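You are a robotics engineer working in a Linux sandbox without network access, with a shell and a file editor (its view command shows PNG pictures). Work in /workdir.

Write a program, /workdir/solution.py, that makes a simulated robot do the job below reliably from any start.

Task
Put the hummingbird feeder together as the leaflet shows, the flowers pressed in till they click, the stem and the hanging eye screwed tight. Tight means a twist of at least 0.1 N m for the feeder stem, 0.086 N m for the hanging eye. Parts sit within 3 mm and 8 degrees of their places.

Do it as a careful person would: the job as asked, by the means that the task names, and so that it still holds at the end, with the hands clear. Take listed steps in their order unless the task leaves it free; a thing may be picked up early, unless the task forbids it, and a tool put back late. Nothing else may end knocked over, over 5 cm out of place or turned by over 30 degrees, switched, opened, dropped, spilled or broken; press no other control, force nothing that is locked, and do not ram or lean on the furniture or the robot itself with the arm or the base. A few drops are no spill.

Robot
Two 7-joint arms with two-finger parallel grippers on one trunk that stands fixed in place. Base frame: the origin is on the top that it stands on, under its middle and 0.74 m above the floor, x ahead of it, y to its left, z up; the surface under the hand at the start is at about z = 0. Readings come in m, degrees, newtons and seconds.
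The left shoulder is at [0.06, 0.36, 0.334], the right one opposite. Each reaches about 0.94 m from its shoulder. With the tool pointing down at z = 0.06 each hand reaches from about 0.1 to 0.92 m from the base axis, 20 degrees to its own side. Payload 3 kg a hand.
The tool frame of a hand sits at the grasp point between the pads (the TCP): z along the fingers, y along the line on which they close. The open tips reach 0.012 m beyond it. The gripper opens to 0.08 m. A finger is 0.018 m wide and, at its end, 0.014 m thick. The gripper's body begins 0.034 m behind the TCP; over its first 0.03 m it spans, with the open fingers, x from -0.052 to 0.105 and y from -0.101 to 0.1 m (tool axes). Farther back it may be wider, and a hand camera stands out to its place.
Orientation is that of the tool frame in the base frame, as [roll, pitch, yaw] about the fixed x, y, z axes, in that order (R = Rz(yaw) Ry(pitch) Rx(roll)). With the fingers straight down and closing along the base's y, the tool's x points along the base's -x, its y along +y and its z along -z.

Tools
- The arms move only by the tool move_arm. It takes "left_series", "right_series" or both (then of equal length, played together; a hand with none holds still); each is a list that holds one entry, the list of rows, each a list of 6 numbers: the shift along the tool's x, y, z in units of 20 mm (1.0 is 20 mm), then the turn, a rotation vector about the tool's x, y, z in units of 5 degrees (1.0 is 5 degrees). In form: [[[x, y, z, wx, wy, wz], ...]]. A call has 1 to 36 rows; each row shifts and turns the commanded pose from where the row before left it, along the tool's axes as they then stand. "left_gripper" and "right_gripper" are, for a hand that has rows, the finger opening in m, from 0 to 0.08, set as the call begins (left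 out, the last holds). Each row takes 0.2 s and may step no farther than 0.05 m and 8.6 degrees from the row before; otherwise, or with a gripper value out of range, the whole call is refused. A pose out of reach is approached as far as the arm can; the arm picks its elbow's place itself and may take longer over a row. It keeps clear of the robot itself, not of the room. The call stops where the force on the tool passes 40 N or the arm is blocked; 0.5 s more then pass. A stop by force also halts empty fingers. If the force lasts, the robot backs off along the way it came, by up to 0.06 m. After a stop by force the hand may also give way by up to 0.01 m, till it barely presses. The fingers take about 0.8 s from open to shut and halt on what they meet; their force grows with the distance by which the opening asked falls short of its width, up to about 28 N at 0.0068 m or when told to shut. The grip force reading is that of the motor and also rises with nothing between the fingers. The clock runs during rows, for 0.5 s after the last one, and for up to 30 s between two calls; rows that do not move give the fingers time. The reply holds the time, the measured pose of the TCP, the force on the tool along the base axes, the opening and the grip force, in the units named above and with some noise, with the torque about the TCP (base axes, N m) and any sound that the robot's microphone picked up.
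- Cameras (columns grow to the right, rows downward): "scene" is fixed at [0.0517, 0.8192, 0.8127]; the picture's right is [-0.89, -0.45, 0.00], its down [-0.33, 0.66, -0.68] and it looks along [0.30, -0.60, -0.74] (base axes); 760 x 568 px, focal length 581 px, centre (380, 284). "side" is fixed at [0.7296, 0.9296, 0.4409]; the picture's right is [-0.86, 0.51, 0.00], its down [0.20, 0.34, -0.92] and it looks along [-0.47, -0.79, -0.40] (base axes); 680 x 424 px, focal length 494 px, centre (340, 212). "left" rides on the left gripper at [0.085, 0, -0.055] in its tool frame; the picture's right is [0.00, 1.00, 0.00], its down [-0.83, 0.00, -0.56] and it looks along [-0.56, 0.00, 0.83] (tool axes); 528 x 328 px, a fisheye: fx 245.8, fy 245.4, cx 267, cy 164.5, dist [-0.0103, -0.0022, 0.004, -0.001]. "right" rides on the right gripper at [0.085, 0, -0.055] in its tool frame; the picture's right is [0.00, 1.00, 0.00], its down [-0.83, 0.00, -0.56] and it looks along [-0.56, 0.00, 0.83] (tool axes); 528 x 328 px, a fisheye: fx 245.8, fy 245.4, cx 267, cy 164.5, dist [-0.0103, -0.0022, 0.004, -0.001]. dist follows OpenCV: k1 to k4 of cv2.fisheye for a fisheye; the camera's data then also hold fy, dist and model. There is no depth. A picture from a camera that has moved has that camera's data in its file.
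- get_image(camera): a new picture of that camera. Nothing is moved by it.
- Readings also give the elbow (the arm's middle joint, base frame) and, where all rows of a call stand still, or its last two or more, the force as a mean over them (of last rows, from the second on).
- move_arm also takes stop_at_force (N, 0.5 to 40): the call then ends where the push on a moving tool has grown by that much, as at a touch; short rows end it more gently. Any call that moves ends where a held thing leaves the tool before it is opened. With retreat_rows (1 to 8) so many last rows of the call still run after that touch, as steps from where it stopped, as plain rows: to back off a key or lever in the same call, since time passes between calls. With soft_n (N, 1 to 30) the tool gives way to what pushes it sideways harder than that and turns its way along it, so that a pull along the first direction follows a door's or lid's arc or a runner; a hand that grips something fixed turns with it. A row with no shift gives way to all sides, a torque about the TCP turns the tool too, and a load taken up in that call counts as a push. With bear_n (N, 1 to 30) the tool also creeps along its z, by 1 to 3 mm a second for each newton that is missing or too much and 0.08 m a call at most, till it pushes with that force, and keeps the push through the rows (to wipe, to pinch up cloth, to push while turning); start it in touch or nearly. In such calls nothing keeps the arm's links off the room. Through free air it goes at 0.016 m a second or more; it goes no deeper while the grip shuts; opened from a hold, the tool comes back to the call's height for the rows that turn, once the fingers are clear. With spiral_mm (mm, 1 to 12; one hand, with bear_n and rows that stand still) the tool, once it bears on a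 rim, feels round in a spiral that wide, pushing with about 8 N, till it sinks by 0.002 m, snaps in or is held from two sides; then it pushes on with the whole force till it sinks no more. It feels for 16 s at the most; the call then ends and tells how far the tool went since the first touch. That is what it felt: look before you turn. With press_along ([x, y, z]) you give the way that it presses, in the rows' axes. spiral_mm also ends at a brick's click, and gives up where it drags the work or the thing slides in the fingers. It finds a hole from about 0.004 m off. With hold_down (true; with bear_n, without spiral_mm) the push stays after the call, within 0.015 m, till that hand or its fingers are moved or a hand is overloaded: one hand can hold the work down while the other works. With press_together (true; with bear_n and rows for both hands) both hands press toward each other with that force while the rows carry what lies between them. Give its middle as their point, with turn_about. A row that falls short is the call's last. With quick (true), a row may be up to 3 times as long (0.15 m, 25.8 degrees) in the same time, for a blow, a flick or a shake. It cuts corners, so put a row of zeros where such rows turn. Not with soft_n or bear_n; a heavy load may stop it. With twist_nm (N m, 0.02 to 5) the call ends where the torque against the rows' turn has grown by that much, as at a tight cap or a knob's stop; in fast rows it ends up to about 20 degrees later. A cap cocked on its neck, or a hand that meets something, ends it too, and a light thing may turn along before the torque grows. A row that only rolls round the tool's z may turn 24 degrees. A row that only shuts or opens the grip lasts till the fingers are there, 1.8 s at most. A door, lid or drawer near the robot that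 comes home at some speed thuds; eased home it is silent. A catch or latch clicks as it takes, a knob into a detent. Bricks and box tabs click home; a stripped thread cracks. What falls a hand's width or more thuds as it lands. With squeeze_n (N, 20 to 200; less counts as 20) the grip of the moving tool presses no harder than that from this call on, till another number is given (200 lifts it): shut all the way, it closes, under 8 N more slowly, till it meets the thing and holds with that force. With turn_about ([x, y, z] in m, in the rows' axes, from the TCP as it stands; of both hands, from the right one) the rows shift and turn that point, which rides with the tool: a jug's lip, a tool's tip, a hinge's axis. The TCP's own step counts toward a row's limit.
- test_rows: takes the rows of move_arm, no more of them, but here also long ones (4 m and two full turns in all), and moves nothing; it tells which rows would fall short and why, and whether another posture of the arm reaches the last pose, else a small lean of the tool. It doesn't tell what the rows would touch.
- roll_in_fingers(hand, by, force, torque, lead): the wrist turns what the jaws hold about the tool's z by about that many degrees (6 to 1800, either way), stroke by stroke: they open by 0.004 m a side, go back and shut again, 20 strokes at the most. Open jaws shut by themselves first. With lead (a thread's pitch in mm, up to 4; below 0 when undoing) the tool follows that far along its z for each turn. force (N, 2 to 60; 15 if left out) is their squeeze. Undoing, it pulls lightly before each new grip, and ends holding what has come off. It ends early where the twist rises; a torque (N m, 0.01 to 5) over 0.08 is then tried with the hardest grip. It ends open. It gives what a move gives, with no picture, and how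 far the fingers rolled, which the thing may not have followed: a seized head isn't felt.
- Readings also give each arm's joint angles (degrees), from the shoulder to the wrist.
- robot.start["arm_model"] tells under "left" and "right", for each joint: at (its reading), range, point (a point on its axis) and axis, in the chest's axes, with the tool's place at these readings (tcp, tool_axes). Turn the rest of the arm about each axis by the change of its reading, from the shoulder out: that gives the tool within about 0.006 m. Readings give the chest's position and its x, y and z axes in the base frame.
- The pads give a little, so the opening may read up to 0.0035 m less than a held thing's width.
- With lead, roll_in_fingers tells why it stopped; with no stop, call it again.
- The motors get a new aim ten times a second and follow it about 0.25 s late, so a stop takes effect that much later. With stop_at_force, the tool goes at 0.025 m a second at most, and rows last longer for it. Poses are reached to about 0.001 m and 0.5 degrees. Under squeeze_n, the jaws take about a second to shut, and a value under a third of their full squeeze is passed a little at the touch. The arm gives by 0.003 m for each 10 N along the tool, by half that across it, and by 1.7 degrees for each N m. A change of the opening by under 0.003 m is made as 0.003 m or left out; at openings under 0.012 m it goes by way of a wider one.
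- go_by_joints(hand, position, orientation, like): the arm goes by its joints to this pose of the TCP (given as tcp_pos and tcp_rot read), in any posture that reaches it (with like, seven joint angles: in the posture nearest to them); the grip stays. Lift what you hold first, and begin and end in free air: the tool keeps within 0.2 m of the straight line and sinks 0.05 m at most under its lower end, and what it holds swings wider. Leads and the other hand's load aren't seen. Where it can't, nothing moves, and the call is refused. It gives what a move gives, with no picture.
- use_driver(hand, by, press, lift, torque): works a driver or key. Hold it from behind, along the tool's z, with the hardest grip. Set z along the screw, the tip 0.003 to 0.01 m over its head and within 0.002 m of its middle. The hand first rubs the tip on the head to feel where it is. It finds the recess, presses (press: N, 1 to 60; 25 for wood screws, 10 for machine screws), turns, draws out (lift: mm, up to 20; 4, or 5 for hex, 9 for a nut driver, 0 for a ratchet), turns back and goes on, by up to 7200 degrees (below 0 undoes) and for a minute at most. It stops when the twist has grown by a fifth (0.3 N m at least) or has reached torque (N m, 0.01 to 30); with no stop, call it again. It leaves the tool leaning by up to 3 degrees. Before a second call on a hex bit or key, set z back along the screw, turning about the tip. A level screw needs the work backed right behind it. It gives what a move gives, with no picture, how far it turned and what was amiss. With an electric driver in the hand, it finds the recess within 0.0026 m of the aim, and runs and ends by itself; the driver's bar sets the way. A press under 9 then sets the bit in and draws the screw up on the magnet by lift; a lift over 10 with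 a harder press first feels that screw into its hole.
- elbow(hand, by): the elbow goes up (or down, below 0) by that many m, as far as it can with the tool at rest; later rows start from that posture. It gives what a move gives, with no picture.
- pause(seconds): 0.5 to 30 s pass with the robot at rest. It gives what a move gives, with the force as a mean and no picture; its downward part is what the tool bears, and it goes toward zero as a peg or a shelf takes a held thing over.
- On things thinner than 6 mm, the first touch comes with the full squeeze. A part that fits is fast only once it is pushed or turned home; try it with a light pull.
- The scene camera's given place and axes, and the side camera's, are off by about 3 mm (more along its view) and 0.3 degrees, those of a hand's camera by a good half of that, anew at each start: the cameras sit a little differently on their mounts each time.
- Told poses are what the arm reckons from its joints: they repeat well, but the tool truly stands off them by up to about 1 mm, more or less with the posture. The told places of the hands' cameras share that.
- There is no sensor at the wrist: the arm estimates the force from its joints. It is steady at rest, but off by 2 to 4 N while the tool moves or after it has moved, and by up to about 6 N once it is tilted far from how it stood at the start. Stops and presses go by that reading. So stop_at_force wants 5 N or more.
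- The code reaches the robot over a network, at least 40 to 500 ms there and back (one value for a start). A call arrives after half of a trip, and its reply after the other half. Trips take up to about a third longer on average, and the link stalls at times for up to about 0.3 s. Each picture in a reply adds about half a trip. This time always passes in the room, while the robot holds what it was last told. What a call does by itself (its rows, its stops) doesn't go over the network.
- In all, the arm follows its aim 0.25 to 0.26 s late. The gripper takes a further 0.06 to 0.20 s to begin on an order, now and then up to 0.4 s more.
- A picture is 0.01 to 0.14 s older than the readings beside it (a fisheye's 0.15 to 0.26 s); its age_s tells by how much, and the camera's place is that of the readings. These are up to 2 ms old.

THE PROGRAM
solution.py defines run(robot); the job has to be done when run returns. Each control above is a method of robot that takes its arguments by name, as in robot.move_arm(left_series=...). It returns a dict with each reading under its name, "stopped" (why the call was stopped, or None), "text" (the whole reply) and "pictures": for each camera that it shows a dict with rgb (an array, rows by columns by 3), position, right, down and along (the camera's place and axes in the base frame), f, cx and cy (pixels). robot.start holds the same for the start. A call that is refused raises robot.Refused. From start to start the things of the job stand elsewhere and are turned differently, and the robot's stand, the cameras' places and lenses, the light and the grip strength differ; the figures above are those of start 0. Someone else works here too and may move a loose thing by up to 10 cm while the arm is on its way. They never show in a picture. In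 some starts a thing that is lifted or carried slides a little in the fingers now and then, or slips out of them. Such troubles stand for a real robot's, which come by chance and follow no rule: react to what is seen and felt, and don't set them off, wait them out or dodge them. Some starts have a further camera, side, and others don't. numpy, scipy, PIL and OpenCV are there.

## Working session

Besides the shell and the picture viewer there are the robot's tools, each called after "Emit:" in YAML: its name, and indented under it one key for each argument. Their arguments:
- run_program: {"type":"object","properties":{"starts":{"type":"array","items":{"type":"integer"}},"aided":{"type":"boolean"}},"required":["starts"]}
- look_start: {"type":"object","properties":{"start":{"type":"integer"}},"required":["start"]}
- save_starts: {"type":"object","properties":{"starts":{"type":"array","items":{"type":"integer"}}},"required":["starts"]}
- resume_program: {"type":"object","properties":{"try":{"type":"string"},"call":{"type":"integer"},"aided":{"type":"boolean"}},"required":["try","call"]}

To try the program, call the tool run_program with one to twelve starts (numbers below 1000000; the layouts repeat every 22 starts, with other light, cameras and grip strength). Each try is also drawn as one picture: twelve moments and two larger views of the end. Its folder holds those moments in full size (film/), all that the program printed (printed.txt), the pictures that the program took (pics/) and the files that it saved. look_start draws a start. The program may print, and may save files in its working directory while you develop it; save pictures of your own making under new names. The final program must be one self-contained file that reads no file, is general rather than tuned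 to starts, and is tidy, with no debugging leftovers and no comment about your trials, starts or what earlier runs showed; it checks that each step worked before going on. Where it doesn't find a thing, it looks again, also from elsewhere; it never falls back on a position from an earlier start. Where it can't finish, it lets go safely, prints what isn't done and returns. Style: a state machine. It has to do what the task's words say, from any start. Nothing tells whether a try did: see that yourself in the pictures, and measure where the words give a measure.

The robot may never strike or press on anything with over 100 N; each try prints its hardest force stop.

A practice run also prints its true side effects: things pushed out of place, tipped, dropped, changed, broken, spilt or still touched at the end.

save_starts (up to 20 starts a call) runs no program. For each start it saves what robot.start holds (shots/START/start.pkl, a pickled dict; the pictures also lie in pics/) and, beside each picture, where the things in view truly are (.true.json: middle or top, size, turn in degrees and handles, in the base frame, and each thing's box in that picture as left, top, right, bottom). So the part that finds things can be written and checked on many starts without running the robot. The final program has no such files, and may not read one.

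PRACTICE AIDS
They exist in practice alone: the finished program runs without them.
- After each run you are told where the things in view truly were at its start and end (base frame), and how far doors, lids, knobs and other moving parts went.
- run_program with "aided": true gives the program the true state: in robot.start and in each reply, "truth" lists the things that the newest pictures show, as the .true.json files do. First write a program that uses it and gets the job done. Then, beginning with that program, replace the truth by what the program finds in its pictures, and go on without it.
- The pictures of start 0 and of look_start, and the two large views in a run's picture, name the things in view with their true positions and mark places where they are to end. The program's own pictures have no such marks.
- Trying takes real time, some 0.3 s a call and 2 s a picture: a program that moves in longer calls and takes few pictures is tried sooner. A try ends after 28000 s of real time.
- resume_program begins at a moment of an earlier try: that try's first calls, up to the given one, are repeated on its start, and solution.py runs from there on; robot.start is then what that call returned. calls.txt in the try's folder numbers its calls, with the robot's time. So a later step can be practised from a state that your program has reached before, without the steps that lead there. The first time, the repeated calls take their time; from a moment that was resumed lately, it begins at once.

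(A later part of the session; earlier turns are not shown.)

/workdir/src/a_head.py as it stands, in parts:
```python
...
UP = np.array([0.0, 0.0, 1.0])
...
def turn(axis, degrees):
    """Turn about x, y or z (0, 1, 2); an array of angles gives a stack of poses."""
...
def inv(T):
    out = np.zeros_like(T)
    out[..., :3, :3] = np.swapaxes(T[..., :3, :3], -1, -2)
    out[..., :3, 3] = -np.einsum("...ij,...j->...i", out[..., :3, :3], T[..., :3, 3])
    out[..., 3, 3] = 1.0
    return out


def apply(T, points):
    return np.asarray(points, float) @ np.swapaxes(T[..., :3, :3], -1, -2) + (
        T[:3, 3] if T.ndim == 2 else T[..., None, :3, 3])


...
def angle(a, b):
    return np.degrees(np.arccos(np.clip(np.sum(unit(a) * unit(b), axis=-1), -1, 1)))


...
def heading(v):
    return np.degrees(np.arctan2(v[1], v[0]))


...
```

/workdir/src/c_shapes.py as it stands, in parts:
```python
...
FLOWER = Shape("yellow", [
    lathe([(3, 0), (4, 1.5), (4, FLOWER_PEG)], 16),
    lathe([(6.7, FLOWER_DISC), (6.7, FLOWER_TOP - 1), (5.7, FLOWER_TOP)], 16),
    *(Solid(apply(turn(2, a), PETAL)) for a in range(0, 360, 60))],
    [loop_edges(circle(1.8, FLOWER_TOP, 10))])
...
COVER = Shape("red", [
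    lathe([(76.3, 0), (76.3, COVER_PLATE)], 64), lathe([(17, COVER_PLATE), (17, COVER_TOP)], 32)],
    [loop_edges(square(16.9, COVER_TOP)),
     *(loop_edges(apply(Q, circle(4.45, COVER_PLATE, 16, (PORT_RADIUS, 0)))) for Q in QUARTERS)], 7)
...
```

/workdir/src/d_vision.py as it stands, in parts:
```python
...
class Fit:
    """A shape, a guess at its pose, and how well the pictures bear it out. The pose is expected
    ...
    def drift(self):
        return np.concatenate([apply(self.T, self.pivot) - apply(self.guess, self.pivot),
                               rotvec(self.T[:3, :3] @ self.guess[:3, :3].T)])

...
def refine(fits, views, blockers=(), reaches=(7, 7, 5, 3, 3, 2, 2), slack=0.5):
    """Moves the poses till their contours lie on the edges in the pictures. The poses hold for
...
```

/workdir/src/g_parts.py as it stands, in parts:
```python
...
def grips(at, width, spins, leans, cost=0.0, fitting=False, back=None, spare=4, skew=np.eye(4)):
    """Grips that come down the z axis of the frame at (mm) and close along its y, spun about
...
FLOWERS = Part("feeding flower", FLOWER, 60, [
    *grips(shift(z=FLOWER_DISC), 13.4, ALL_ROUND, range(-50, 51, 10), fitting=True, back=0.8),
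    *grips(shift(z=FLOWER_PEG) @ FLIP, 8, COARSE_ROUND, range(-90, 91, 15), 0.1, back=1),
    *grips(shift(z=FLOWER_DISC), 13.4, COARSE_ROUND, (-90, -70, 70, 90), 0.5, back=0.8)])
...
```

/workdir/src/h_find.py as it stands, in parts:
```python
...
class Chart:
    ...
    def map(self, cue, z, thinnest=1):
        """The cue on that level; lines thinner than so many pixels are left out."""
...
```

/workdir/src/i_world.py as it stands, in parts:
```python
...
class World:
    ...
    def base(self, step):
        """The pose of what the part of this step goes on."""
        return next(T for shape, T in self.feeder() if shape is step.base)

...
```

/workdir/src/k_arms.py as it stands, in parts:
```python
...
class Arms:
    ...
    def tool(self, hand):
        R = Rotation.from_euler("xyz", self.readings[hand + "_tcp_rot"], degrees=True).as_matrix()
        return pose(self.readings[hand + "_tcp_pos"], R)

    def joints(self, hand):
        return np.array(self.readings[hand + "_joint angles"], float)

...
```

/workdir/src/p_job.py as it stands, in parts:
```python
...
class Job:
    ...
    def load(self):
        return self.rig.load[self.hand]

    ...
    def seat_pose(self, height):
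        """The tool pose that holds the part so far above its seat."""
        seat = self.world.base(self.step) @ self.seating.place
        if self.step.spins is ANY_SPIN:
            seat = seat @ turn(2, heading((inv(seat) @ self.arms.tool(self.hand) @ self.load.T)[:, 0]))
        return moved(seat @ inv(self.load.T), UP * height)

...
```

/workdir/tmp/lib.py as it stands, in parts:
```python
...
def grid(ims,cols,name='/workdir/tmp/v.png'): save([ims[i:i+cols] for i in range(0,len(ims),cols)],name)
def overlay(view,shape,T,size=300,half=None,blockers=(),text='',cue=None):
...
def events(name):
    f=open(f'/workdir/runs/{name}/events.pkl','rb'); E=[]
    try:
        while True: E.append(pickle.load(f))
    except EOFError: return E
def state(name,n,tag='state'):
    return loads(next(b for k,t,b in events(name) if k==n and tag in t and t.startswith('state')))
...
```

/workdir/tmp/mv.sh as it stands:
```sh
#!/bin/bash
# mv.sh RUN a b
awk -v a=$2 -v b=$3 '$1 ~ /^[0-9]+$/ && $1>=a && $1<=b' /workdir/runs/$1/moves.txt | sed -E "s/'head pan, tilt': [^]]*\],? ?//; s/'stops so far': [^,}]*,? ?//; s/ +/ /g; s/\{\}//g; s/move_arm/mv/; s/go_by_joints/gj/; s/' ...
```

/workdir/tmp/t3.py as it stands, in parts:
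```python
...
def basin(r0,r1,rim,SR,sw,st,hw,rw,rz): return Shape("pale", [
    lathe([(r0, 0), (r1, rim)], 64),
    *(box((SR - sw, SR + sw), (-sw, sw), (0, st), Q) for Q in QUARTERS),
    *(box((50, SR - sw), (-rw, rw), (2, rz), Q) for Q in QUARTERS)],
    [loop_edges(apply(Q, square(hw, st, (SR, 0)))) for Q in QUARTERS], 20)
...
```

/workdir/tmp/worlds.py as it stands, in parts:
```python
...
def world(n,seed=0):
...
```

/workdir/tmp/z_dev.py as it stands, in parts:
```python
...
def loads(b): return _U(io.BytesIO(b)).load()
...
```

```bash
cd /workdir; export OMP_NUM_THREADS=1 OPENBLAS_NUM_THREADS=1; cat > tmp/s2.py <<'E'
exec(open('tmp/lib.py').read())
# last fit at each call, first shape only, raw + overlay
name=sys.argv[1]; calls=list(map(int,sys.argv[2:])); last={}
for k,t,b in events(name):
    if t=='fit' and k in calls: last[k]=b
ims=[]
for k in calls:
    fits,views,bl=loads(last[k]); f=fits[0]
    for v in views[:2]:
        half=1.5*min(f.shape.radius,0.1)*246/np.linalg.norm(v.eye-apply(f.T,f.shape.middle))
        ims.append(overlay(v,f.shape,f.T,280,half,blockers=list(bl)+[(o.shape,o.T) for o in fits if o is not f],text=str(k)))
grid(ims,4)
E
python tmp/s2.py 030_start10 391 395 549 696 2>&1 | tail -1; grep -o '^\[[0-9]* ' runs/030_start10/log.txt | uniq | tr -d '[\n' | cut -c300-700; python tmp/s2.py 030_start10 391 395 545 549
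```

```text
KeyError: 696
 384 391 395 396 519 524 536 545 549 550 673 678 690 697 703 708 714 722 726 727 729 732 735 743 749 758 761 765 769 793 799 808 812 835 841 850 860 863 869 873 878 886 893 900 903 909 916 920 921 925 928 931 940 945 951 960 964 965 966 967 971 975 976 979 984 987 991 997 1001 1007 1011 1017 1021 1027 1031 1037 1041 1045 1048 1054 1056 1060 1062 1068 1070 1074 1080 1086 1092 1100 1104 1105 1106 110
```

View /workdir/tmp/v.png

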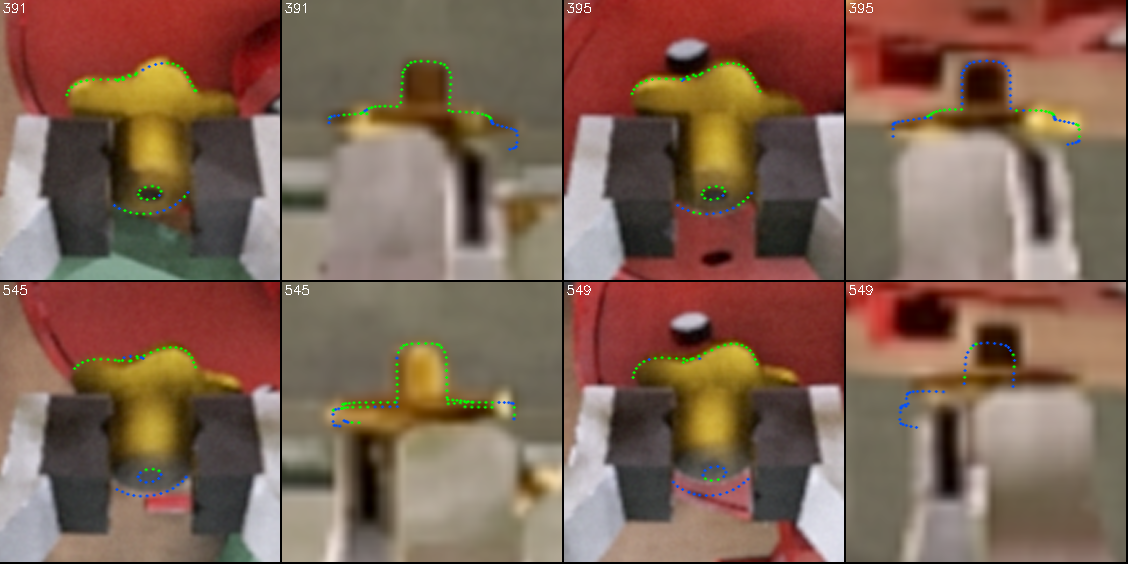

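```bash
cd /workdir; export OMP_NUM_THREADS=1 OPENBLAS_NUM_THREADS=1; tmp/mv.sh 030_start10 396 673 | grep -v 'stop_at\|gj\|pause' | awk '{gsub(/[\[\]]/," "); if ($10>4) printf "%s:%s,%s,%s F%s | ", $1,$4,$5,$6,$10}'; echo; tmp/mv.sh 030_start10 726 729; grep -B3 -A1 'changed by' runs/030_start10/texts.txt | head -0; python - <<'E'
exec(open('tmp/lib.py').read())
for n,tag in ((396,'insert'),(550,'insert'),(727,'insert')):
    j=state('030_start10',n,tag); S=j.world.base(j.step)@j.seating.place
    T=j.arms.tool(j.hand)
    print(n,'seat',S[:3,3]*1000,'flower',(T@j.load.T)[:3,3]*1000,'tilt',angle((T@j.load.T)[:3,2],UP),'tool tilt',angle(T[:3,2],-UP),'y',T[:3,1],'basin',j.world.basin[:3,3]*1000,heading(j.world.basin[:,0]),'cover',j.world.base(j.step)[:3,3]*1000,heading(j.world.base(j.step)[:,0]), j.arms.joints(j.hand))
E
grep TRUE runs/030_start10/log.txt | cut -c1-150 | head -50
```

```text
398:203.8,-109.3,64.9 F8.2 | 402:203.2,-108.2,64.9 F8.3 | 406:203.9,-110.1,64.2 F11.1 | 410:202.5,-109.6,64.7 F8.8 | 414:204.3,-107.8,64.5 F9.1 | 418:203.6,-109.6,64.3 F10.1 | 422:204.5,-108.6,64.8 F10.5 | 426:202.5,-106.8,64.7 F11. | 430:205.,-111.3,64.4 F9. | 434:201.3,-108.1,64.7 F10.9 | 438:203.2,-106.7,64.7 F9.4 | 442:204.3,-110.9,64.2 F8.3 | 446:205.7,-109.6,64.2 F8. | 450:200.5,-106.4,64.6 F9.1 | 454:202.7,-105.9,64.7 F10.6 | 458:204.5,-111.8,64. F9.8 | 462:206.3,-110.7,64.3 F9.8 | 466:202.2,-106.2,64.8 F9.4 | 470:205.6,-112.2,64.2 F9.1 | 474:201.9,-110.2,64.7 F9.8 | 478:205.4,-107.5,64.5 F9.6 | 482:200.7,-109.4,64.3 F8.4 | 486:205.5,-106.3,64.5 F11.5 | 490:202.1,-111.5,64.5 F9.6 | 494:206.6,-109.2,64.7 F8.9 | 498:200.3,-108.2,64.5 F11.5 | 502:204.6,-105.3,64.6 F10.7 | 506:202.7,-112.2,64.5 F8.9 | 510:206.9,-110.,64.3 F9.1 | 514:200.2,-106.2,64.5 F9.9 | 518:201.9,-104.8,64.5 F11.3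 | 552:204.9,-114.3,64. F9.9 | 556:205.2,-114.3,63.9 F10.3 | 560:205.5,-116.,63.9 F9.7 | 564:204.8,-114.6,63.9 F10. | 568:206.7,-115.,64.2 F9.2 | 572:204.5,-116.5,63.6 F9.8 | 576:206.1,-116.,64. F7.8 | 580:205.7,-112.6,64. F7.8 | 584:206.1,-117.7,64.4 F10.2 | 588:204.5,-112.5,64.1 F9.4 | 592:206.3,-113.6,64.1 F10.1 | 596:204.6,-117.7,64.1 F10.1 | 600:206.8,-117.3,64.2 F10.8 | 604:204.3,-112.1,64.2 F9.1 | 608:206.3,-111.6,64.5 F10.9 | 612:205.,-118.9,64.4 F11. | 616:206.8,-118.6,64.4 F10.1 | 620:205.5,-111.1,64.7 F8.3 | 624:205.5,-119.4,64.3 F8.9 | 628:203.5,-115.8,58.4 F9.2 | 632:207.4,-114.8,58.3 F9.5 | 636:203.2,-113.,58.1 F10.2 | 640:207.7,-113.,58.2 F9.6 | 644:202.9,-116.5,58.1 F9.5 | 648:208.4,-116.1,58.1 F9.1 | 652:203.2,-112.8,58.2 F8.8 | 656:206.8,-111.6,58.1 F9.3 | 660:204.1,-117.5,58.4 F11.5 | 664:207.6,-117.7,58.2 F9.7 | 668:204.5,-110.7,58.1 F8.5 | 672:206.1,-110.6,58.2 F8.8 | 
727 mv right  [ 207.1 -106.2 69.8] F [-0.3 1.9 -0.4] M [-0.22 0.23 -0.06] gap 12.6 29.1 {the hardest at 40 N}
728 mv right {stop_at_force: 10} [ 207.2 -105.7 58.1] F [ 0.7 -0.1 -0.5] M [-0.05 0.36 -0.07] gap 12.9 29.0 stopped in row 1 (right hand): the force on the tool changed b
729 mv right  [ 207.3 -105.7 58.3] F [ 0.7 -0.1 -1.1] M [-0.08 0.31 -0.08] gap 12.9 29.1 {the hardest at 40 N}
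396 seat [ 203.46 -108.49   32.16] flower [ 203.04 -108.04   43.91] tilt 0.09166049767778145 tool tilt 7.690607885555817 y [0.82 0.56 0.13] basin [ 256.14 -114.29    0.26] -6.282057408787176 cover [ 256.14 -114.29   34.06] -6.282057408787174 [ 74.4  20.6  -0.7 135.5 -12.9  28.8  29.6]
550 seat [ 205.18 -111.82   31.88] flower [ 204.55 -110.8    43.62] tilt 0.19721627428378669 tool tilt 9.784706724215122 y [0.99 0.07 0.14] basin [ 257.9  -117.28   -0.02] -5.9135281526835906 cover [ 257.9  -117.28   33.78] -5.913528152683589 [ 71.9  22.1   1.8 134.3 -20.9  28.6   6.7]
727 seat [ 207.19 -106.61   32.25] flower [ 207.3  -107.33   44.16] tilt 0.23242742269850955 tool tilt 5.098838124261908 y [-0.91  0.41 -0.08] basin [ 259.   -117.78    0.35] -12.16890914441203 cover [ 259.   -117.78   34.15] -12.168909144412027 [-13.8 -40.7 102.8 166.7  86.6  34.5 -58.6]
[967 1386s] TRUE engage basin 169.0 off [0.43 0.17] dyaw 0.9 stem-basin 140.0 z 0.1350
[971 1392s] TRUE stroke 263/263 grip 29 basin 168.0 off [1.43 1.17] dyaw -0.1 stem-basin -122.0 z 0.1340
[997 1429s] TRUE stroke 298/298 grip 29 basin 167.0 off [-0.43 -2.34] dyaw -0.6 stem-basin -59.0 z 0.1340
[1007 1446s] TRUE stroke 298/298 grip 29 basin 166.0 off [ 0.13 -2.16] dyaw -0.9 stem-basin 5.0 z 0.1340
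[1017 1462s] TRUE stroke 297/297 grip 29 basin 166.0 off [-0.49 -0.75] dyaw -0.4 stem-basin 68.0 z 0.1350
[1027 1478s] TRUE stroke 297/297 grip 29 basin 166.0 off [ 0.42 -1.93] dyaw 0.1 stem-basin 139.0 z 0.1330
[1037 1487s] TRUE stroke 19/19 grip 29 basin 166.0 off [-0.26  0.77] dyaw 0.5 stem-basin 139.0 z 0.1330
[1054 1512s] TRUE stroke 16/16 grip 29 basin 157.0 off [ 1.66 -1.37] dyaw -8.7 stem-basin 133.0 z 0.1310
[1060 1517s] TRUE stroke 22/22 grip 29 basin 156.0 off [ 1.22 -0.97] dyaw -1.5 stem-basin 130.0 z 0.1310
[1271 1826s] TRUE engage basin 168.0 off [1.3  0.79] dyaw -1.8 stem-basin 130.0 z 0.1310 eye-stem -100.0 z 0.2260
[1275 1833s] TRUE stroke 289/289 grip 29 basin 168.0 off [1.3  0.79] dyaw -1.8 stem-basin 130.0 z 0.1310 eye-stem -29.0 z 0.2260
[1312 1886s] TRUE engage basin 168.0 off [2.05 0.21] dyaw -0.2 stem-basin 130.0 z 0.1310 eye-stem -93.0 z 0.2240
[1316 1892s] TRUE stroke 256/256 grip 29 basin 168.0 off [ 2.05 -0.79] dyaw -0.2 stem-basin 130.0 z 0.1310 eye-stem 11.0 z 0.2230
[1341 1928s] TRUE stroke 296/296 grip 28 basin 167.0 off [-0.47 -1.44] dyaw -1.1 stem-basin 129.0 z 0.1310 eye-stem 78.0 z 0.2220
[1351 1943s] TRUE stroke 274/274 grip 29 basin 166.0 off [ 0.95 -1.37] dyaw -0.4 stem-basin 130.0 z 0.1310 eye-stem 164.0 z 0.2220
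[1361 1960s] TRUE stroke 274/274 grip 29 basin 166.0 off [ 1.22 -1.86] dyaw 0.2 stem-basin 130.0 z 0.1330 eye-stem -108.0 z 0.2230
[1371 1975s] TRUE stroke 272/272 grip 29 basin 166.0 off [ 1.29 -1.19] dyaw 0.1 stem-basin 129.0 z 0.1310 eye-stem -18.0 z 0.2200
[1381 1991s] TRUE stroke 272/272 grip 29 basin 166.0 off [ 0.24 -0.07] dyaw 0.6 stem-basin 129.0 z 0.1340 eye-stem 72.0 z 0.2220
[1391 2006s] TRUE stroke 271/271 grip 29 basin 165.0 off [ 0.18 -0.28] dyaw -0.8 stem-basin 130.0 z 0.1340 eye-stem 163.0 z 0.2210
[1401 2021s] TRUE stroke 258/258 grip 29 basin 165.0 off [-0.6  -0.55] dyaw -0.2 stem-basin 129.0 z 0.1340 eye-stem -92.0 z 0.2200
[1407 2027s] TRUE stroke 19/19 grip 29 basin 165.0 off [-0.6  -0.55] dyaw -0.2 stem-basin 130.0 z 0.1340 eye-stem -106.0 z 0.2210
[1426 2054s] TRUE stroke 16/16 grip 29 basin 164.0 off [-2.02 -1.11] dyaw -1.1 stem-basin 124.0 z 0.1310 eye-stem -115.0 z 0.2180
[1447 2077s] TRUE stroke 121/121 grip 29 basin 93.0 off [-0.27 -0.49] dyaw 18.6 stem-basin 119.0 z 0.1310 eye-stem -124.0 z 0.2180
[1496 2154s] TRUE stroke 16/16 grip 29 basin 80.0 off [-1.   -0.49] dyaw -12.5 stem-basin 118.0 z 0.1310 eye-stem -124.0 z 0.2180
[1502 2160s] TRUE stroke 22/22 grip 29 basin 79.0 off [-0.2  -1.68] dyaw -1.1 stem-basin 118.0 z 0.1310 eye-stem -126.0 z 0.2180
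```

```bash
cd /workdir; export OMP_NUM_THREADS=1 OPENBLAS_NUM_THREADS=1; tmp/mv.sh 030_start10 624 634 130; tmp/mv.sh 030_start10 672 692 130; grep -n -i 'heard\|snap\|click\|thud' runs/030_start10/texts.txt | cut -c1-150 | head -20; python - <<'E'
exec(open('tmp/lib.py').read())
j=state('030_start10',550,'insert'); print(j.seat_pose(0)[:3,3], j.load.T[:3,3])
for k,t,b in events('030_start10'):
    if t=='fit' and k in (391,395,545,549,722,726):
        fits,views,bl=loads(b); last=(k,fits,views,bl)
        if len(fits)==2:
            f=fits[0]; tool=views[0].camera@inv(j.arms.mount['left' if k<700 else 'right'])
            for sig in ((2,0.3,2,0.5,6,20),):
              for spin in (-15,0,15):
                T=tool@inv(FLOWERS.grips[5].T); T=T@turn(2,heading((inv(T)@f.T)[:,0])+spin)
                g=refine([Fit(FLOWER,T,sig,tool[:3,:3])],views,bl+[(COVER,fits[1].T)],slack=1.5)
                d=g.drift(); print(k,spin,'was',f.supports,'now',g.supports,g.counts,tool[:3,:3].T@d[:3]*1000,np.degrees(tool[:3,:3].T@d[3:]))
E
```

```text
624 mv left  [ 205.5 -119.4 64.3] F [0.5 4.6 8.9] M [-0.01 0.2 -0.04] gap 12.6 29.1 {the hardest at 40 N}
625 mv left  [ 205.5 -119.4 64.3] F [ 1.1 0.6 -1.1] M [-0.11 0.19 -0.05] gap 12.6 29.2 {the hardest at 40 N}
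626 mv left  [ 203. -115.2 64.7] F [ 1. -0.4 0.3] M [-0.02 0.14 -0.05] gap 12.6 28.8 {the hardest at 40 N}
627 mv left {stop_at_force: 10} [ 203.4 -116. 58.7] F [-0.7 -0.4 0.8] M [-0.1 0.13 -0.01] gap 12.6 28.9 stopped in row 1 (left han
628 mv left  [ 203.5 -115.8 58.4] F [0.2 0.4 9.2] M [-0.14 0.19 -0.04] gap 12.6 29.5 {the hardest at 40 N}
629 mv left  [ 203.2 -114.6 58.7] F [1.2 0.4 0.7] M [-0.09 0.32 -0.08] gap 12.6 28.8 {the hardest at 40 N}
630 mv left  [ 207.3 -114. 63.9] F [ 0.6 -1.4 -2.4] M [ 0.05 0.13 -0.06] gap 12.6 28.4 {the hardest at 40 N}
631 mv left {stop_at_force: 10} [ 207.5 -115.3 58.8] F [ 0.5 -1.5 1.5] M [ 0.03 0.21 -0.14] gap 12.9 29.1 stopped in row 1 (left h
632 mv left  [ 207.4 -114.8 58.3] F [ 1.2 -0.5 9.5] M [ 0.04 0.19 -0.06] gap 12.6 28.9 {the hardest at 40 N}
633 mv left  [ 207.8 -114.3 58.5] F [-0.5 -2.3 2.4] M [ 0.07 0.06 -0.05] gap 12.9 29.0 {the hardest at 40 N}
634 mv left  [ 203.3 -112.5 63.8] F [ 0.9 -1. 0.4] M [ 0.12 0.16 -0.14] gap 12.9 29.0 {the hardest at 40 N}
672 mv left  [ 206.1 -110.6 58.2] F [-0.8 1.6 8.8] M [ 0.01 0.2 -0.02] gap 12.9 29.5 {the hardest at 40 N}
673 mv left  [ 205.7 -110. 58.4] F [ 0.9 -2.6 2.5] M [0. 0.19 0. ] gap 12.9 29.3 {the hardest at 40 N}
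674 mv right  [383.5 -47.3 107.6] F [2.3 1.7 0.8] M [-0.27 0.36 -0.13] gap 80.1 0.1 {the hardest at 40 N}
675 mv right {right_gripper: 0.08} [383.5 -47.3 107.6] F [2.2 1.9 1. ] M [-0.29 0.31 -0.12] gap 80.1 0.0 {the hardest at 40 N}
676 mv right {stop_at_force: 15} [403.2 -40.2 147.8] F [1.2 2. 0. ] M [-0.41 0.3 -0.07] gap 80.1 0.0 {the hardest at 40 N}
677 mv right {right_gripper: 0.08} [403.1 -40.2 147.5] F [ 1.2 2.1 -0.1] M [-0.44 0.31 -0.06] gap 80.1 0.0 {the hardest at 40 N}
678 mv left  [ 205.6 -108.2 100.6] F [-0.8 -0.4 -2.1] M [ 0.02 0.02 -0.13] gap 12.6 28.6 {the hardest at 40 N}
679 gj right  [ 347.1 -580.7 370.1] F [ 1.5 1.7 -0.6] M [-0.32 0.43 -0.14] gap 80.1 0.0 {the hardest at 40 N}
680 gj left  [494.7 232.6 235.9] F [ 0.7 0.5 -0.8] M [ 0.02 -0.02 -0.03] gap 12.6 29.4 {the hardest at 40 N}
681 gj left  [347.1 580. 370.5] F [-0.5 -0.7 -0.9] M [ 0.1 -0.08 -0.06] gap 12.6 28.9 {the hardest at 40 N}
682 gj right  [ 385.3 -267.5 370.3] F [1.6 1.8 0.5] M [-0.33 0.28 -0.08] gap 80.1 0.0 {the hardest at 40 N}
683 pause {seconds: 0.5} {the hardest at 40 N}
685 gj right  [385.2 -67.1 371.4] F [ 1. 1.4 -0.1] M [-0.12 0.3 -0.07] gap 80.1 0.1 {the hardest at 40 N}
686 pause {seconds: 0.5} {the hardest at 40 N}
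688 gj right  [ 285.1 -167.5 370.6] F [1.7 0.6 0.1] M [-0.26 0.38 -0.22] gap 80.1 0.1 {the hardest at 40 N}
689 pause {seconds: 0.5} {the hardest at 40 N}
691 gj right  [ 347.2 -580.5 370.1] F [ 1.1 1.9 -0.2] M [-0.16 0.3 -0.12] gap 80.1 0.1 {the hardest at 40 N}
692 gj left  [382.4 87.3 92.1] F [ 0.5 1.3 -2.8] M [-0.09 0.23 -0.07] gap 12.6 29.4 {the hardest at 40 N}
4875:heard: snap
5422:heard: snap
12577:heard: snap
15709:heard: snap
[ 0.21 -0.12  0.05] [ 0.   -0.    0.02]
391 -15 was [0.72 0.61] now [0.8 0.6] [48 51] [ 1.05 -0.28 -0.84] [  0.06   0.11 -24.79]
391 0 was [0.72 0.61] now [0.8  0.62] [48 53] [ 1.12 -0.26 -0.86] [  0.01   0.28 -10.1 ]
391 15 was [0.72 0.61] now [0.8  0.64] [48 55] [ 1.12 -0.26 -0.9 ] [ 0.08 -0.11  4.84]
395 -15 was [0.75 0.34] now [0.75 0.44] [45 44] [-0.28 -0.36  0.45] [  0.05  -0.06 -23.55]
395 0 was [0.75 0.34] now [0.76 0.46] [45 46] [-0.32 -0.34  0.45] [ 0.11 -0.18 -9.13]
395 15 was [0.75 0.34] now [0.77 0.46] [46 46] [-0.37 -0.31  0.51] [ 0.13 -0.08  5.41]
545 -15 was [0.51 0.67] now [0.44 0.7 ] [25 87] [-0.61 -0.04 -0.88] [  0.08  -0.34 -25.64]
545 0 was [0.51 0.67] now [0.44 0.69] [25 86] [-0.64 -0.02 -0.82] [  0.05  -0.32 -10.78]
545 15 was [0.51 0.67] now [0.44 0.69] [25 85] [-0.61 -0.01 -0.86] [ 0.04 -0.29  4.1 ]
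549 -15 was [0.53 0.16] now [0.53 0.2 ] [30 20] [-1.65 -0.01 -0.03] [  0.05  -0.94 -23.15]
549 0 was [0.53 0.16] now [0.54 0.2 ] [31 20] [-1.63 -0.   -0.03] [ 0.   -0.84 -8.26]
549 15 was [0.53 0.16] now [0.54 0.22] [31 22] [-1.72 -0.    0.03] [-0.01 -0.95  6.8 ]
722 -15 was [0.78 0.53] now [0.84 0.43] [51 29] [ 0.54 -0.08  0.34] [ -0.16  -0.69 -11.11]
722 0 was [0.78 0.53] now [0.84 0.43] [51 29] [ 0.54 -0.07  0.35] [-0.19 -0.69  3.81]
722 15 was [0.78 0.53] now [0.81 0.43] [50 29] [ 0.53 -0.06  0.36] [-0.23 -0.7  18.71]
726 -15 was [0.75 0.48] now [0.75 0.35] [46 23] [ 0.86 -0.13  0.02] [ -0.22  -0.79 -11.37]
726 0 was [0.75 0.48] now [0.75 0.35] [46 23] [ 0.84 -0.13  0.02] [-0.21 -0.79  3.62]
726 15 was [0.75 0.48] now [0.79 0.35] [48 23] [ 0.87 -0.15 -0.03] [-0.19 -0.82 18.65]
```

```bash
cd /workdir; tmp/mv.sh 030_start10 1362 1382 150 | sed 's/{the h.*//'; tmp/mv.sh 030_start10 1402 1454 150 | sed 's/{the h.*//' | grep -v pause; grep -h TRUE runs/030_start0/log.txt runs/030_start12/log.txt | grep 'engage\|16/16\|22/22\|121/\|k 1[0-9]/' | cut -c1-150
```

```text
1362 mv left {left_gripper: 0.04} [ 258.2 -134.6 216.6] F [-0.2 -0.3 -0.8] M [-0.01 -0.04 -0.14] gap 40.3 0.0 
1363 mv left  [ 255.9 -133. 216.5] F [-0.4 -1.1 -0.4] M [ 0.12 -0.07 -0.14] gap 40.3 0.1 
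1364 pause {seconds: 0.5} 
1366 mv left {stop_at_force: 10, left_gripper: 0.04} [ 256.8 -133.4 215.3] F [ 1. -0.2 -1.8] M [-0.09 0.11 -0.11] gap 40.3 0.1 
1367 mv left {squeeze_n: 28, left_gripper: 0.0} [ 257.1 -132.5 215.6] F [ 1.5 -1. -1.8] M [ 0.06 0.17 -0.11] gap 23.1 29.0 
1368 mv left  [ 257.2 -132.6 215.5] F [-0.5 3.7 11.2] M [ 0.08 0.22 -0.09] gap 23.1 29.0 
1369 mv left  [ 257.9 -134.5 214.3] F [-0.1 -1.5 7.7] M [-0.11 -0.12 -0.12] gap 23.1 29.1 
1370 mv left  [ 258.7 -134.3 214.3] F [-0.3 -0.1 -6.6] M [-0.07 0.07 -0.09] gap 23.1 28.6 
1372 mv left {left_gripper: 0.04} [ 258.7 -134.8 214.3] F [ 0.3 -1.5 -0.8] M [ 0.1 0.12 -0.09] gap 40.3 0.1 
1373 mv left  [ 254.9 -134. 216.7] F [-1.7 0. -1.5] M [-0.03 -0.13 -0.09] gap 40.3 0.0 
1374 pause {seconds: 0.5} 
1376 mv left {stop_at_force: 10, left_gripper: 0.04} [ 257.9 -135.3 215.7] F [-1. -0.8 -0.5] M [-0.01 -0.05 -0.01] gap 40.3 0.0 
1377 mv left {squeeze_n: 28, left_gripper: 0.0} [ 257.6 -135.3 215.5] F [-2. -1.5 -0.4] M [ 0.08 -0.07 -0.08] gap 24.1 28.6 
1378 mv left  [ 257.7 -135.6 214.9] F [-3.2 0.6 9.4] M [0.12 0.01 0. ] gap 23.4 28.6 
1379 mv left  [ 258.5 -135.9 213.7] F [-1.2 -0.5 9.4] M [-0.11 -0.06 -0.05] gap 23.1 28.8 
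1380 mv left  [ 258.7 -135.9 216.7] F [-0.6 -0.2 -1.8] M [-0.03 -0.06 -0.17] gap 23.1 28.8 
1382 mv left {left_gripper: 0.04} [ 258.7 -136.3 217.1] F [ 0.6 0.4 -1.1] M [-0.12 0.09 -0.04] gap 40.3 0.1 
1402 mv left {left_gripper: 0.04} [ 255.1 -139.3 216.5] F [ 0.9 -0.4 -0.7] M [ 0.07 0.12 -0.06] gap 39.5 0.1 
1403 mv left {squeeze_n: 28, left_gripper: 0.0} [ 255. -139.4 216.2] F [ 0.9 -0.4 -0.7] M [ 0.02 0.15 -0.15] gap 23.8 29.2 
1404 mv left  [ 254.8 -139.5 216.4] F [0.7 3.4 9.3] M [ 0. -0.02 -0.23] gap 23.4 28.9 
1405 mv left  [ 254.2 -139.5 215.9] F [-1.9 4. 5.6] M [-0.22 -0.21 -0.03] gap 23.1 29.2 
1406 mv left  [ 254.8 -140. 219.1] F [-0.3 -0.1 -5. ] M [-0.08 0.05 -0.21] gap 23.1 29.1 
1408 mv left {left_gripper: 0.04} [ 254.7 -140.3 219.8] F [-0.7 0.1 -0.7] M [-0.14 0.03 -0.11] gap 40.3 0.1 
1409 mv left {left_gripper: 0.04} [ 254.6 -140.2 219.7] F [-0.8 0. -0.7] M [-0.12 0.04 -0.12] gap 40.3 0.0 
1410 mv left  [ 254.4 -140.1 265.6] F [-0.2 -0.6 -2.2] M [ 0.02 -0.05 -0.13] gap 40.3 0.1 
1411 mv left {left_gripper: 0.08} [ 254.2 -139.9 285.7] F [ 0.8 0.5 -2.3] M [ 0. 0.15 -0.22] gap 80.1 0.0 
1412 gj left  [406.2 -72.4 306.5] F [ 0.1 1.6 -3.1] M [-0.25 -0.01 -0.12] gap 80.1 0.2 
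1413 gj left  [ 361.7 -185.1 253. ] F [-1.2 -0.3 -0.6] M [-0.04 0.01 -0.13] gap 80.1 0.1 
1414 gj left  [ 315. -280. 419.5] F [-1.1 -0.8 -1. ] M [ 0.05 0.1 -0.04] gap 80.1 0.1 
1415 gj left  [ 256. -137.1 280.8] F [ 0.3 0.7 -2.3] M [-0.13 0.02 -0.14] gap 80.1 0.1 
1418 mv left {stop_at_force: 10, left_gripper: 0.04} [ 256. -136.2 241. ] F [-0.5 1.1 -1.2] M [-0.16 0.05 0. ] gap 39.9 0.0 
1421 mv left {stop_at_force: 10, left_gripper: 0.04} [ 255.9 -135.2 210.4] F [-0.4 -0.7 -0.4] M [-0.02 -0.12 -0.03] gap 39.9 0.0 
1422 mv left {squeeze_n: 28, left_gripper: 0.0} [ 256. -135.4 210.6] F [ 0.8 -1.9 0. ] M [ 0.03 -0.02 -0.06] gap 22.7 29.4 
1423 mv left  [ 256.2 -135.9 210.6] F [ 1.4 -2.2 2.8] M [ 0.16 0.25 -0.1 ] gap 22.7 29.1 
1424 mv left  [ 255.7 -136.3 210.5] F [ 0.1 -2. 1.3] M [0.1 0. 0.05] gap 22.7 29.0 
1425 mv left  [ 255.7 -136.2 210.5] F [ 0.4 -2.4 -1. ] M [ 0.09 0.01 -0.11] gap 22.7 28.9 
1429 mv left {left_gripper: 0.04} [ 255.7 -136.2 210.4] F [ 0.3 -1.6 -1.9] M [ 0.11 0.02 -0.08] gap 39.9 0.1 
1430 mv left  [ 255.7 -136.1 255.6] F [-0.7 -0.8 -2. ] M [ 0.06 0.01 -0.18] gap 39.9 0.1 
1431 mv left {left_gripper: 0.08} [ 255.8 -136. 275.1] F [-0.8 0.4 -2.5] M [-0.12 -0.06 -0.16] gap 79.8 0.0 
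1432 gj left  [ 254.7 -135.8 281.2] F [ 1.1 -1.4 -1. ] M [ 0.22 0.11 -0.11] gap 79.8 0.1 
1435 mv left {stop_at_force: 10, left_gripper: 0.04} [ 255.1 -135.6 240.9] F [-0.9 0.4 0.5] M [-0.12 -0.06 0.13] gap 39.9 0.0 
1438 mv left {stop_at_force: 10, left_gripper: 0.04} [ 254.5 -135.4 211.1] F [-1.4 0.3 -1.4] M [-0.01 -0.06 0.01] gap 39.9 0.0 
1439 mv left  [ 254.3 -135.5 211.2] F [-0.3 -0.6 -2.4] M [ 0.05 0.09 -0.03] gap 39.9 0.0 
1442 mv left {stop_at_force: 10, left_gripper: 0.04} [ 254.5 -135.4 211.2] F [-0.3 -0.5 -2.3] M [ 0.03 0.1 -0.04] gap 39.9 0.1 
1443 mv left {squeeze_n: 28, left_gripper: 0.0} [ 254.5 -135.4 211.1] F [ 0.1 -0.6 -2.7] M [0.03 0.11 0.03] gap 23.1 28.4 
1444 mv left  [ 254.6 -135.5 211.1] F [-1.9 3.5 8.4] M [0.11 0.14 0.03] gap 23.1 29.1 
1445 mv left  [ 254.7 -136.8 208.4] F [-0.1 -1.5 3.6] M [-0.05 0.03 0.18] gap 22.7 29.7 
1446 mv left  [ 254.8 -136.8 208.4] F [ 0.2 0.3 -1.1] M [-0.06 -0.01 -0.08] gap 22.7 29.0 
1448 mv left {left_gripper: 0.04} [ 254.8 -136.8 208.3] F [ 0.2 0.2 -1.6] M [-0.08 0.02 -0.04] gap 39.5 0.1 
1449 mv left {left_gripper: 0.04} [ 254.8 -136.8 208.4] F [ 0.3 0.2 -1.7] M [-0.08 0.01 -0.06] gap 39.5 0.0 
1450 mv left  [ 254.3 -136.7 253.3] F [ 0.8 0.4 -4. ] M [-0.01 0.08 -0.08] gap 39.5 0.1 
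1451 mv left {left_gripper: 0.08} [ 254.6 -136.9 273.7] F [-0.7 0. -2.7] M [-0.05 -0.05 -0.25] gap 79.4 0.1 
1452 gj left  [ 254.1 -135.5 281.1] F [-0.4 0.3 -1.2] M [-0.12 -0.04 -0.14] gap 79.4 0.0 
[740 1107s] TRUE engage basin -169.0 off [-0.29  0.47] dyaw -4.9 stem-basin 53.0 z 0.1350
[827 1224s] TRUE stroke 16/16 grip 28 basin -174.0 off [-0.6   0.02] dyaw -4.7 stem-basin 42.0 z 0.1310
[833 1229s] TRUE stroke 22/22 grip 28 basin -175.0 off [-0.95  0.84] dyaw -0.7 stem-basin 42.0 z 0.1310
[1091 1609s] TRUE engage basin -164.0 off [-1.93 -0.4 ] dyaw 0.2 stem-basin 42.0 z 0.1310 eye-stem 10.0 z 0.2260
[1197 1761s] TRUE stroke 16/16 grip 28 basin -166.0 off [-0.41  0.41] dyaw 0.2 stem-basin 42.0 z 0.1310 eye-stem -35.0 z 0.2180
[1218 1784s] TRUE stroke 121/121 grip 28 basin 173.0 off [-2.39  2.08] dyaw -20.8 stem-basin 27.0 z 0.1310 eye-stem -65.0 z 0.2180
[1234 1803s] TRUE stroke 16/16 grip 28 basin 164.0 off [-1.07  0.54] dyaw -8.7 stem-basin 27.0 z 0.1310 eye-stem -65.0 z 0.2180
[1240 1808s] TRUE stroke 22/22 grip 28 basin 164.0 off [-0.3   0.39] dyaw -0.2 stem-basin 27.0 z 0.1310 eye-stem -66.0 z 0.2180
[880 1489s] TRUE engage basin -3.0 off [-0.5 -0.2] dyaw -1.6 stem-basin -172.0 z 0.1350
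[968 1630s] TRUE stroke 16/16 grip 28 basin -15.0 off [-0.07 -0.81] dyaw -9.6 stem-basin -180.0 z 0.1310
[974 1637s] TRUE stroke 22/22 grip 28 basin -16.0 off [-0.59  1.36] dyaw -0.8 stem-basin 178.0 z 0.1310
[1192 1992s] TRUE engage basin -2.0 off [ 0.59 -0.43] dyaw -0.9 stem-basin 178.0 z 0.1310 eye-stem 23.0 z 0.2240
[1303 2177s] TRUE stroke 16/16 grip 28 basin -19.0 off [-0.93 -0.2 ] dyaw -12.2 stem-basin 169.0 z 0.1310 eye-stem -3.0 z 0.2180
[1309 2184s] TRUE stroke 22/22 grip 28 basin -19.0 off [ 0.23 -0.79] dyaw 0.0 stem-basin 166.0 z 0.1310 eye-stem -9.0 z 0.2180
```

```bash
cd /workdir; awk '/^137[6-9] |^138[0-3] |^140[3-8] /{p=1; printf "%s ", $1; next} /off aim/{if(p)print; p=0}' runs/030_start10/moves.txt | cut -c1-100; awk '/^1379 /,/^1381 /' runs/030_start10/texts.txt | grep -v '^right\|^chest\|head pan' | cut -c1-260 | head -40
```

```text
1376       off aim [ 0.14 -0.37  2.64] [-0.2 -0.1 -0. ]
1377       off aim [-0.16 -0.37  2.44] [-0.1 -0.1 -0. ]
1378       off aim [-0.06 -0.67  7.34] [-0.1 -0.2 -0.1]
1379       off aim [ 0.74 -0.97  6.82] [-0.2 -0.1  0.2]
1380       off aim [0.2 0.  3. ] [ 0.1 -0.  -0.1]
1382       off aim [ 0.2 -0.4  3.4] [ 0.1 -0.   0.4]
1383       off aim [ 0.71 -0.03  2.8 ] [0.2 0.1 0.7]
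1403       off aim [ 0.2 -0.4  2.7] [ 0.1 -0.  -0.1]
1404       off aim [ 0.  -0.5  8.4] [-0.02 -0.4  -0.1 ]
1405       off aim [-0.14 -0.84  7.95] [ 0.21 -0.29  0.6 ]
1406       off aim [ 0.6 -0.5  3.2] [ 0. -0.  0.]
1408       off aim [ 0.5 -0.8  3.9] [ 0. -0.  0.]
1379 t: 1989.5
left_tcp_pos: [0.2585, -0.1359, 0.2137]
left_tcp_rot: [-179.9, -0.2, -90.4]
left_ft_force: [-1.2, -0.5, 9.4]
left_wrist_torque: [-0.11, -0.06, -0.05]
left_finger_gap: 0.0231
left_gripper_force: 28.8
left_joint angles: [-10.5, 48.7, 86.2, 124.8, -55.7, 65.2, -165.2]
left_elbow: [0.3119, 0.323, 0.5392]
left joints allow a turn about the tool's z of: [50.0, -310.0]
stops so far: 5, the hardest at 40 N
1380 t: 1991.0
left_tcp_pos: [0.2587, -0.1359, 0.2167]
left_tcp_rot: [-179.9, -0.1, -90.5]
left_ft_force: [-0.6, -0.2, -1.8]
left_wrist_torque: [-0.03, -0.06, -0.17]
left_finger_gap: 0.0231
left_gripper_force: 28.8
left_joint angles: [-10.7, 48.6, 86.6, 124.7, -55.4, 65.5, -165.5]
left_elbow: [0.3109, 0.324, 0.539]
left joints allow a turn about the tool's z of: [50.0, -310.0]
stops so far: 5, the hardest at 40 N
1382 t: 1993.1
left_tcp_pos: [0.2587, -0.1363, 0.2171]
left_tcp_rot: [-179.9, -0.1, -90.0]
left_ft_force: [0.6, 0.4, -1.1]
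left_mean force: [-0.05, 0.36, -2.0]
left_wrist_torque: [-0.12, 0.09, -0.04]
left_finger_gap: 0.0403
left_gripper_force: 0.1
left_joint angles: [-10.6, 48.5, 86.6, 124.6, -55.3, 65.5, -165.0]
left_elbow: [0.311, 0.3229, 0.5399]
left joints allow a turn about the tool's z of: [50.0, -310.0]
stops so far: 5, the hardest at 40 N
1383 t: 1996.6
left_tcp_pos: [0.2575, -0.1357, 0.2165]
left_tcp_rot: [179.9, -0.3, -179.7]
left_ft_force: [0.9, -1.2, -2.4]
left_wrist_torque: [0.1, 0.2, -0.05]
left_finger_gap: 0.0403
```

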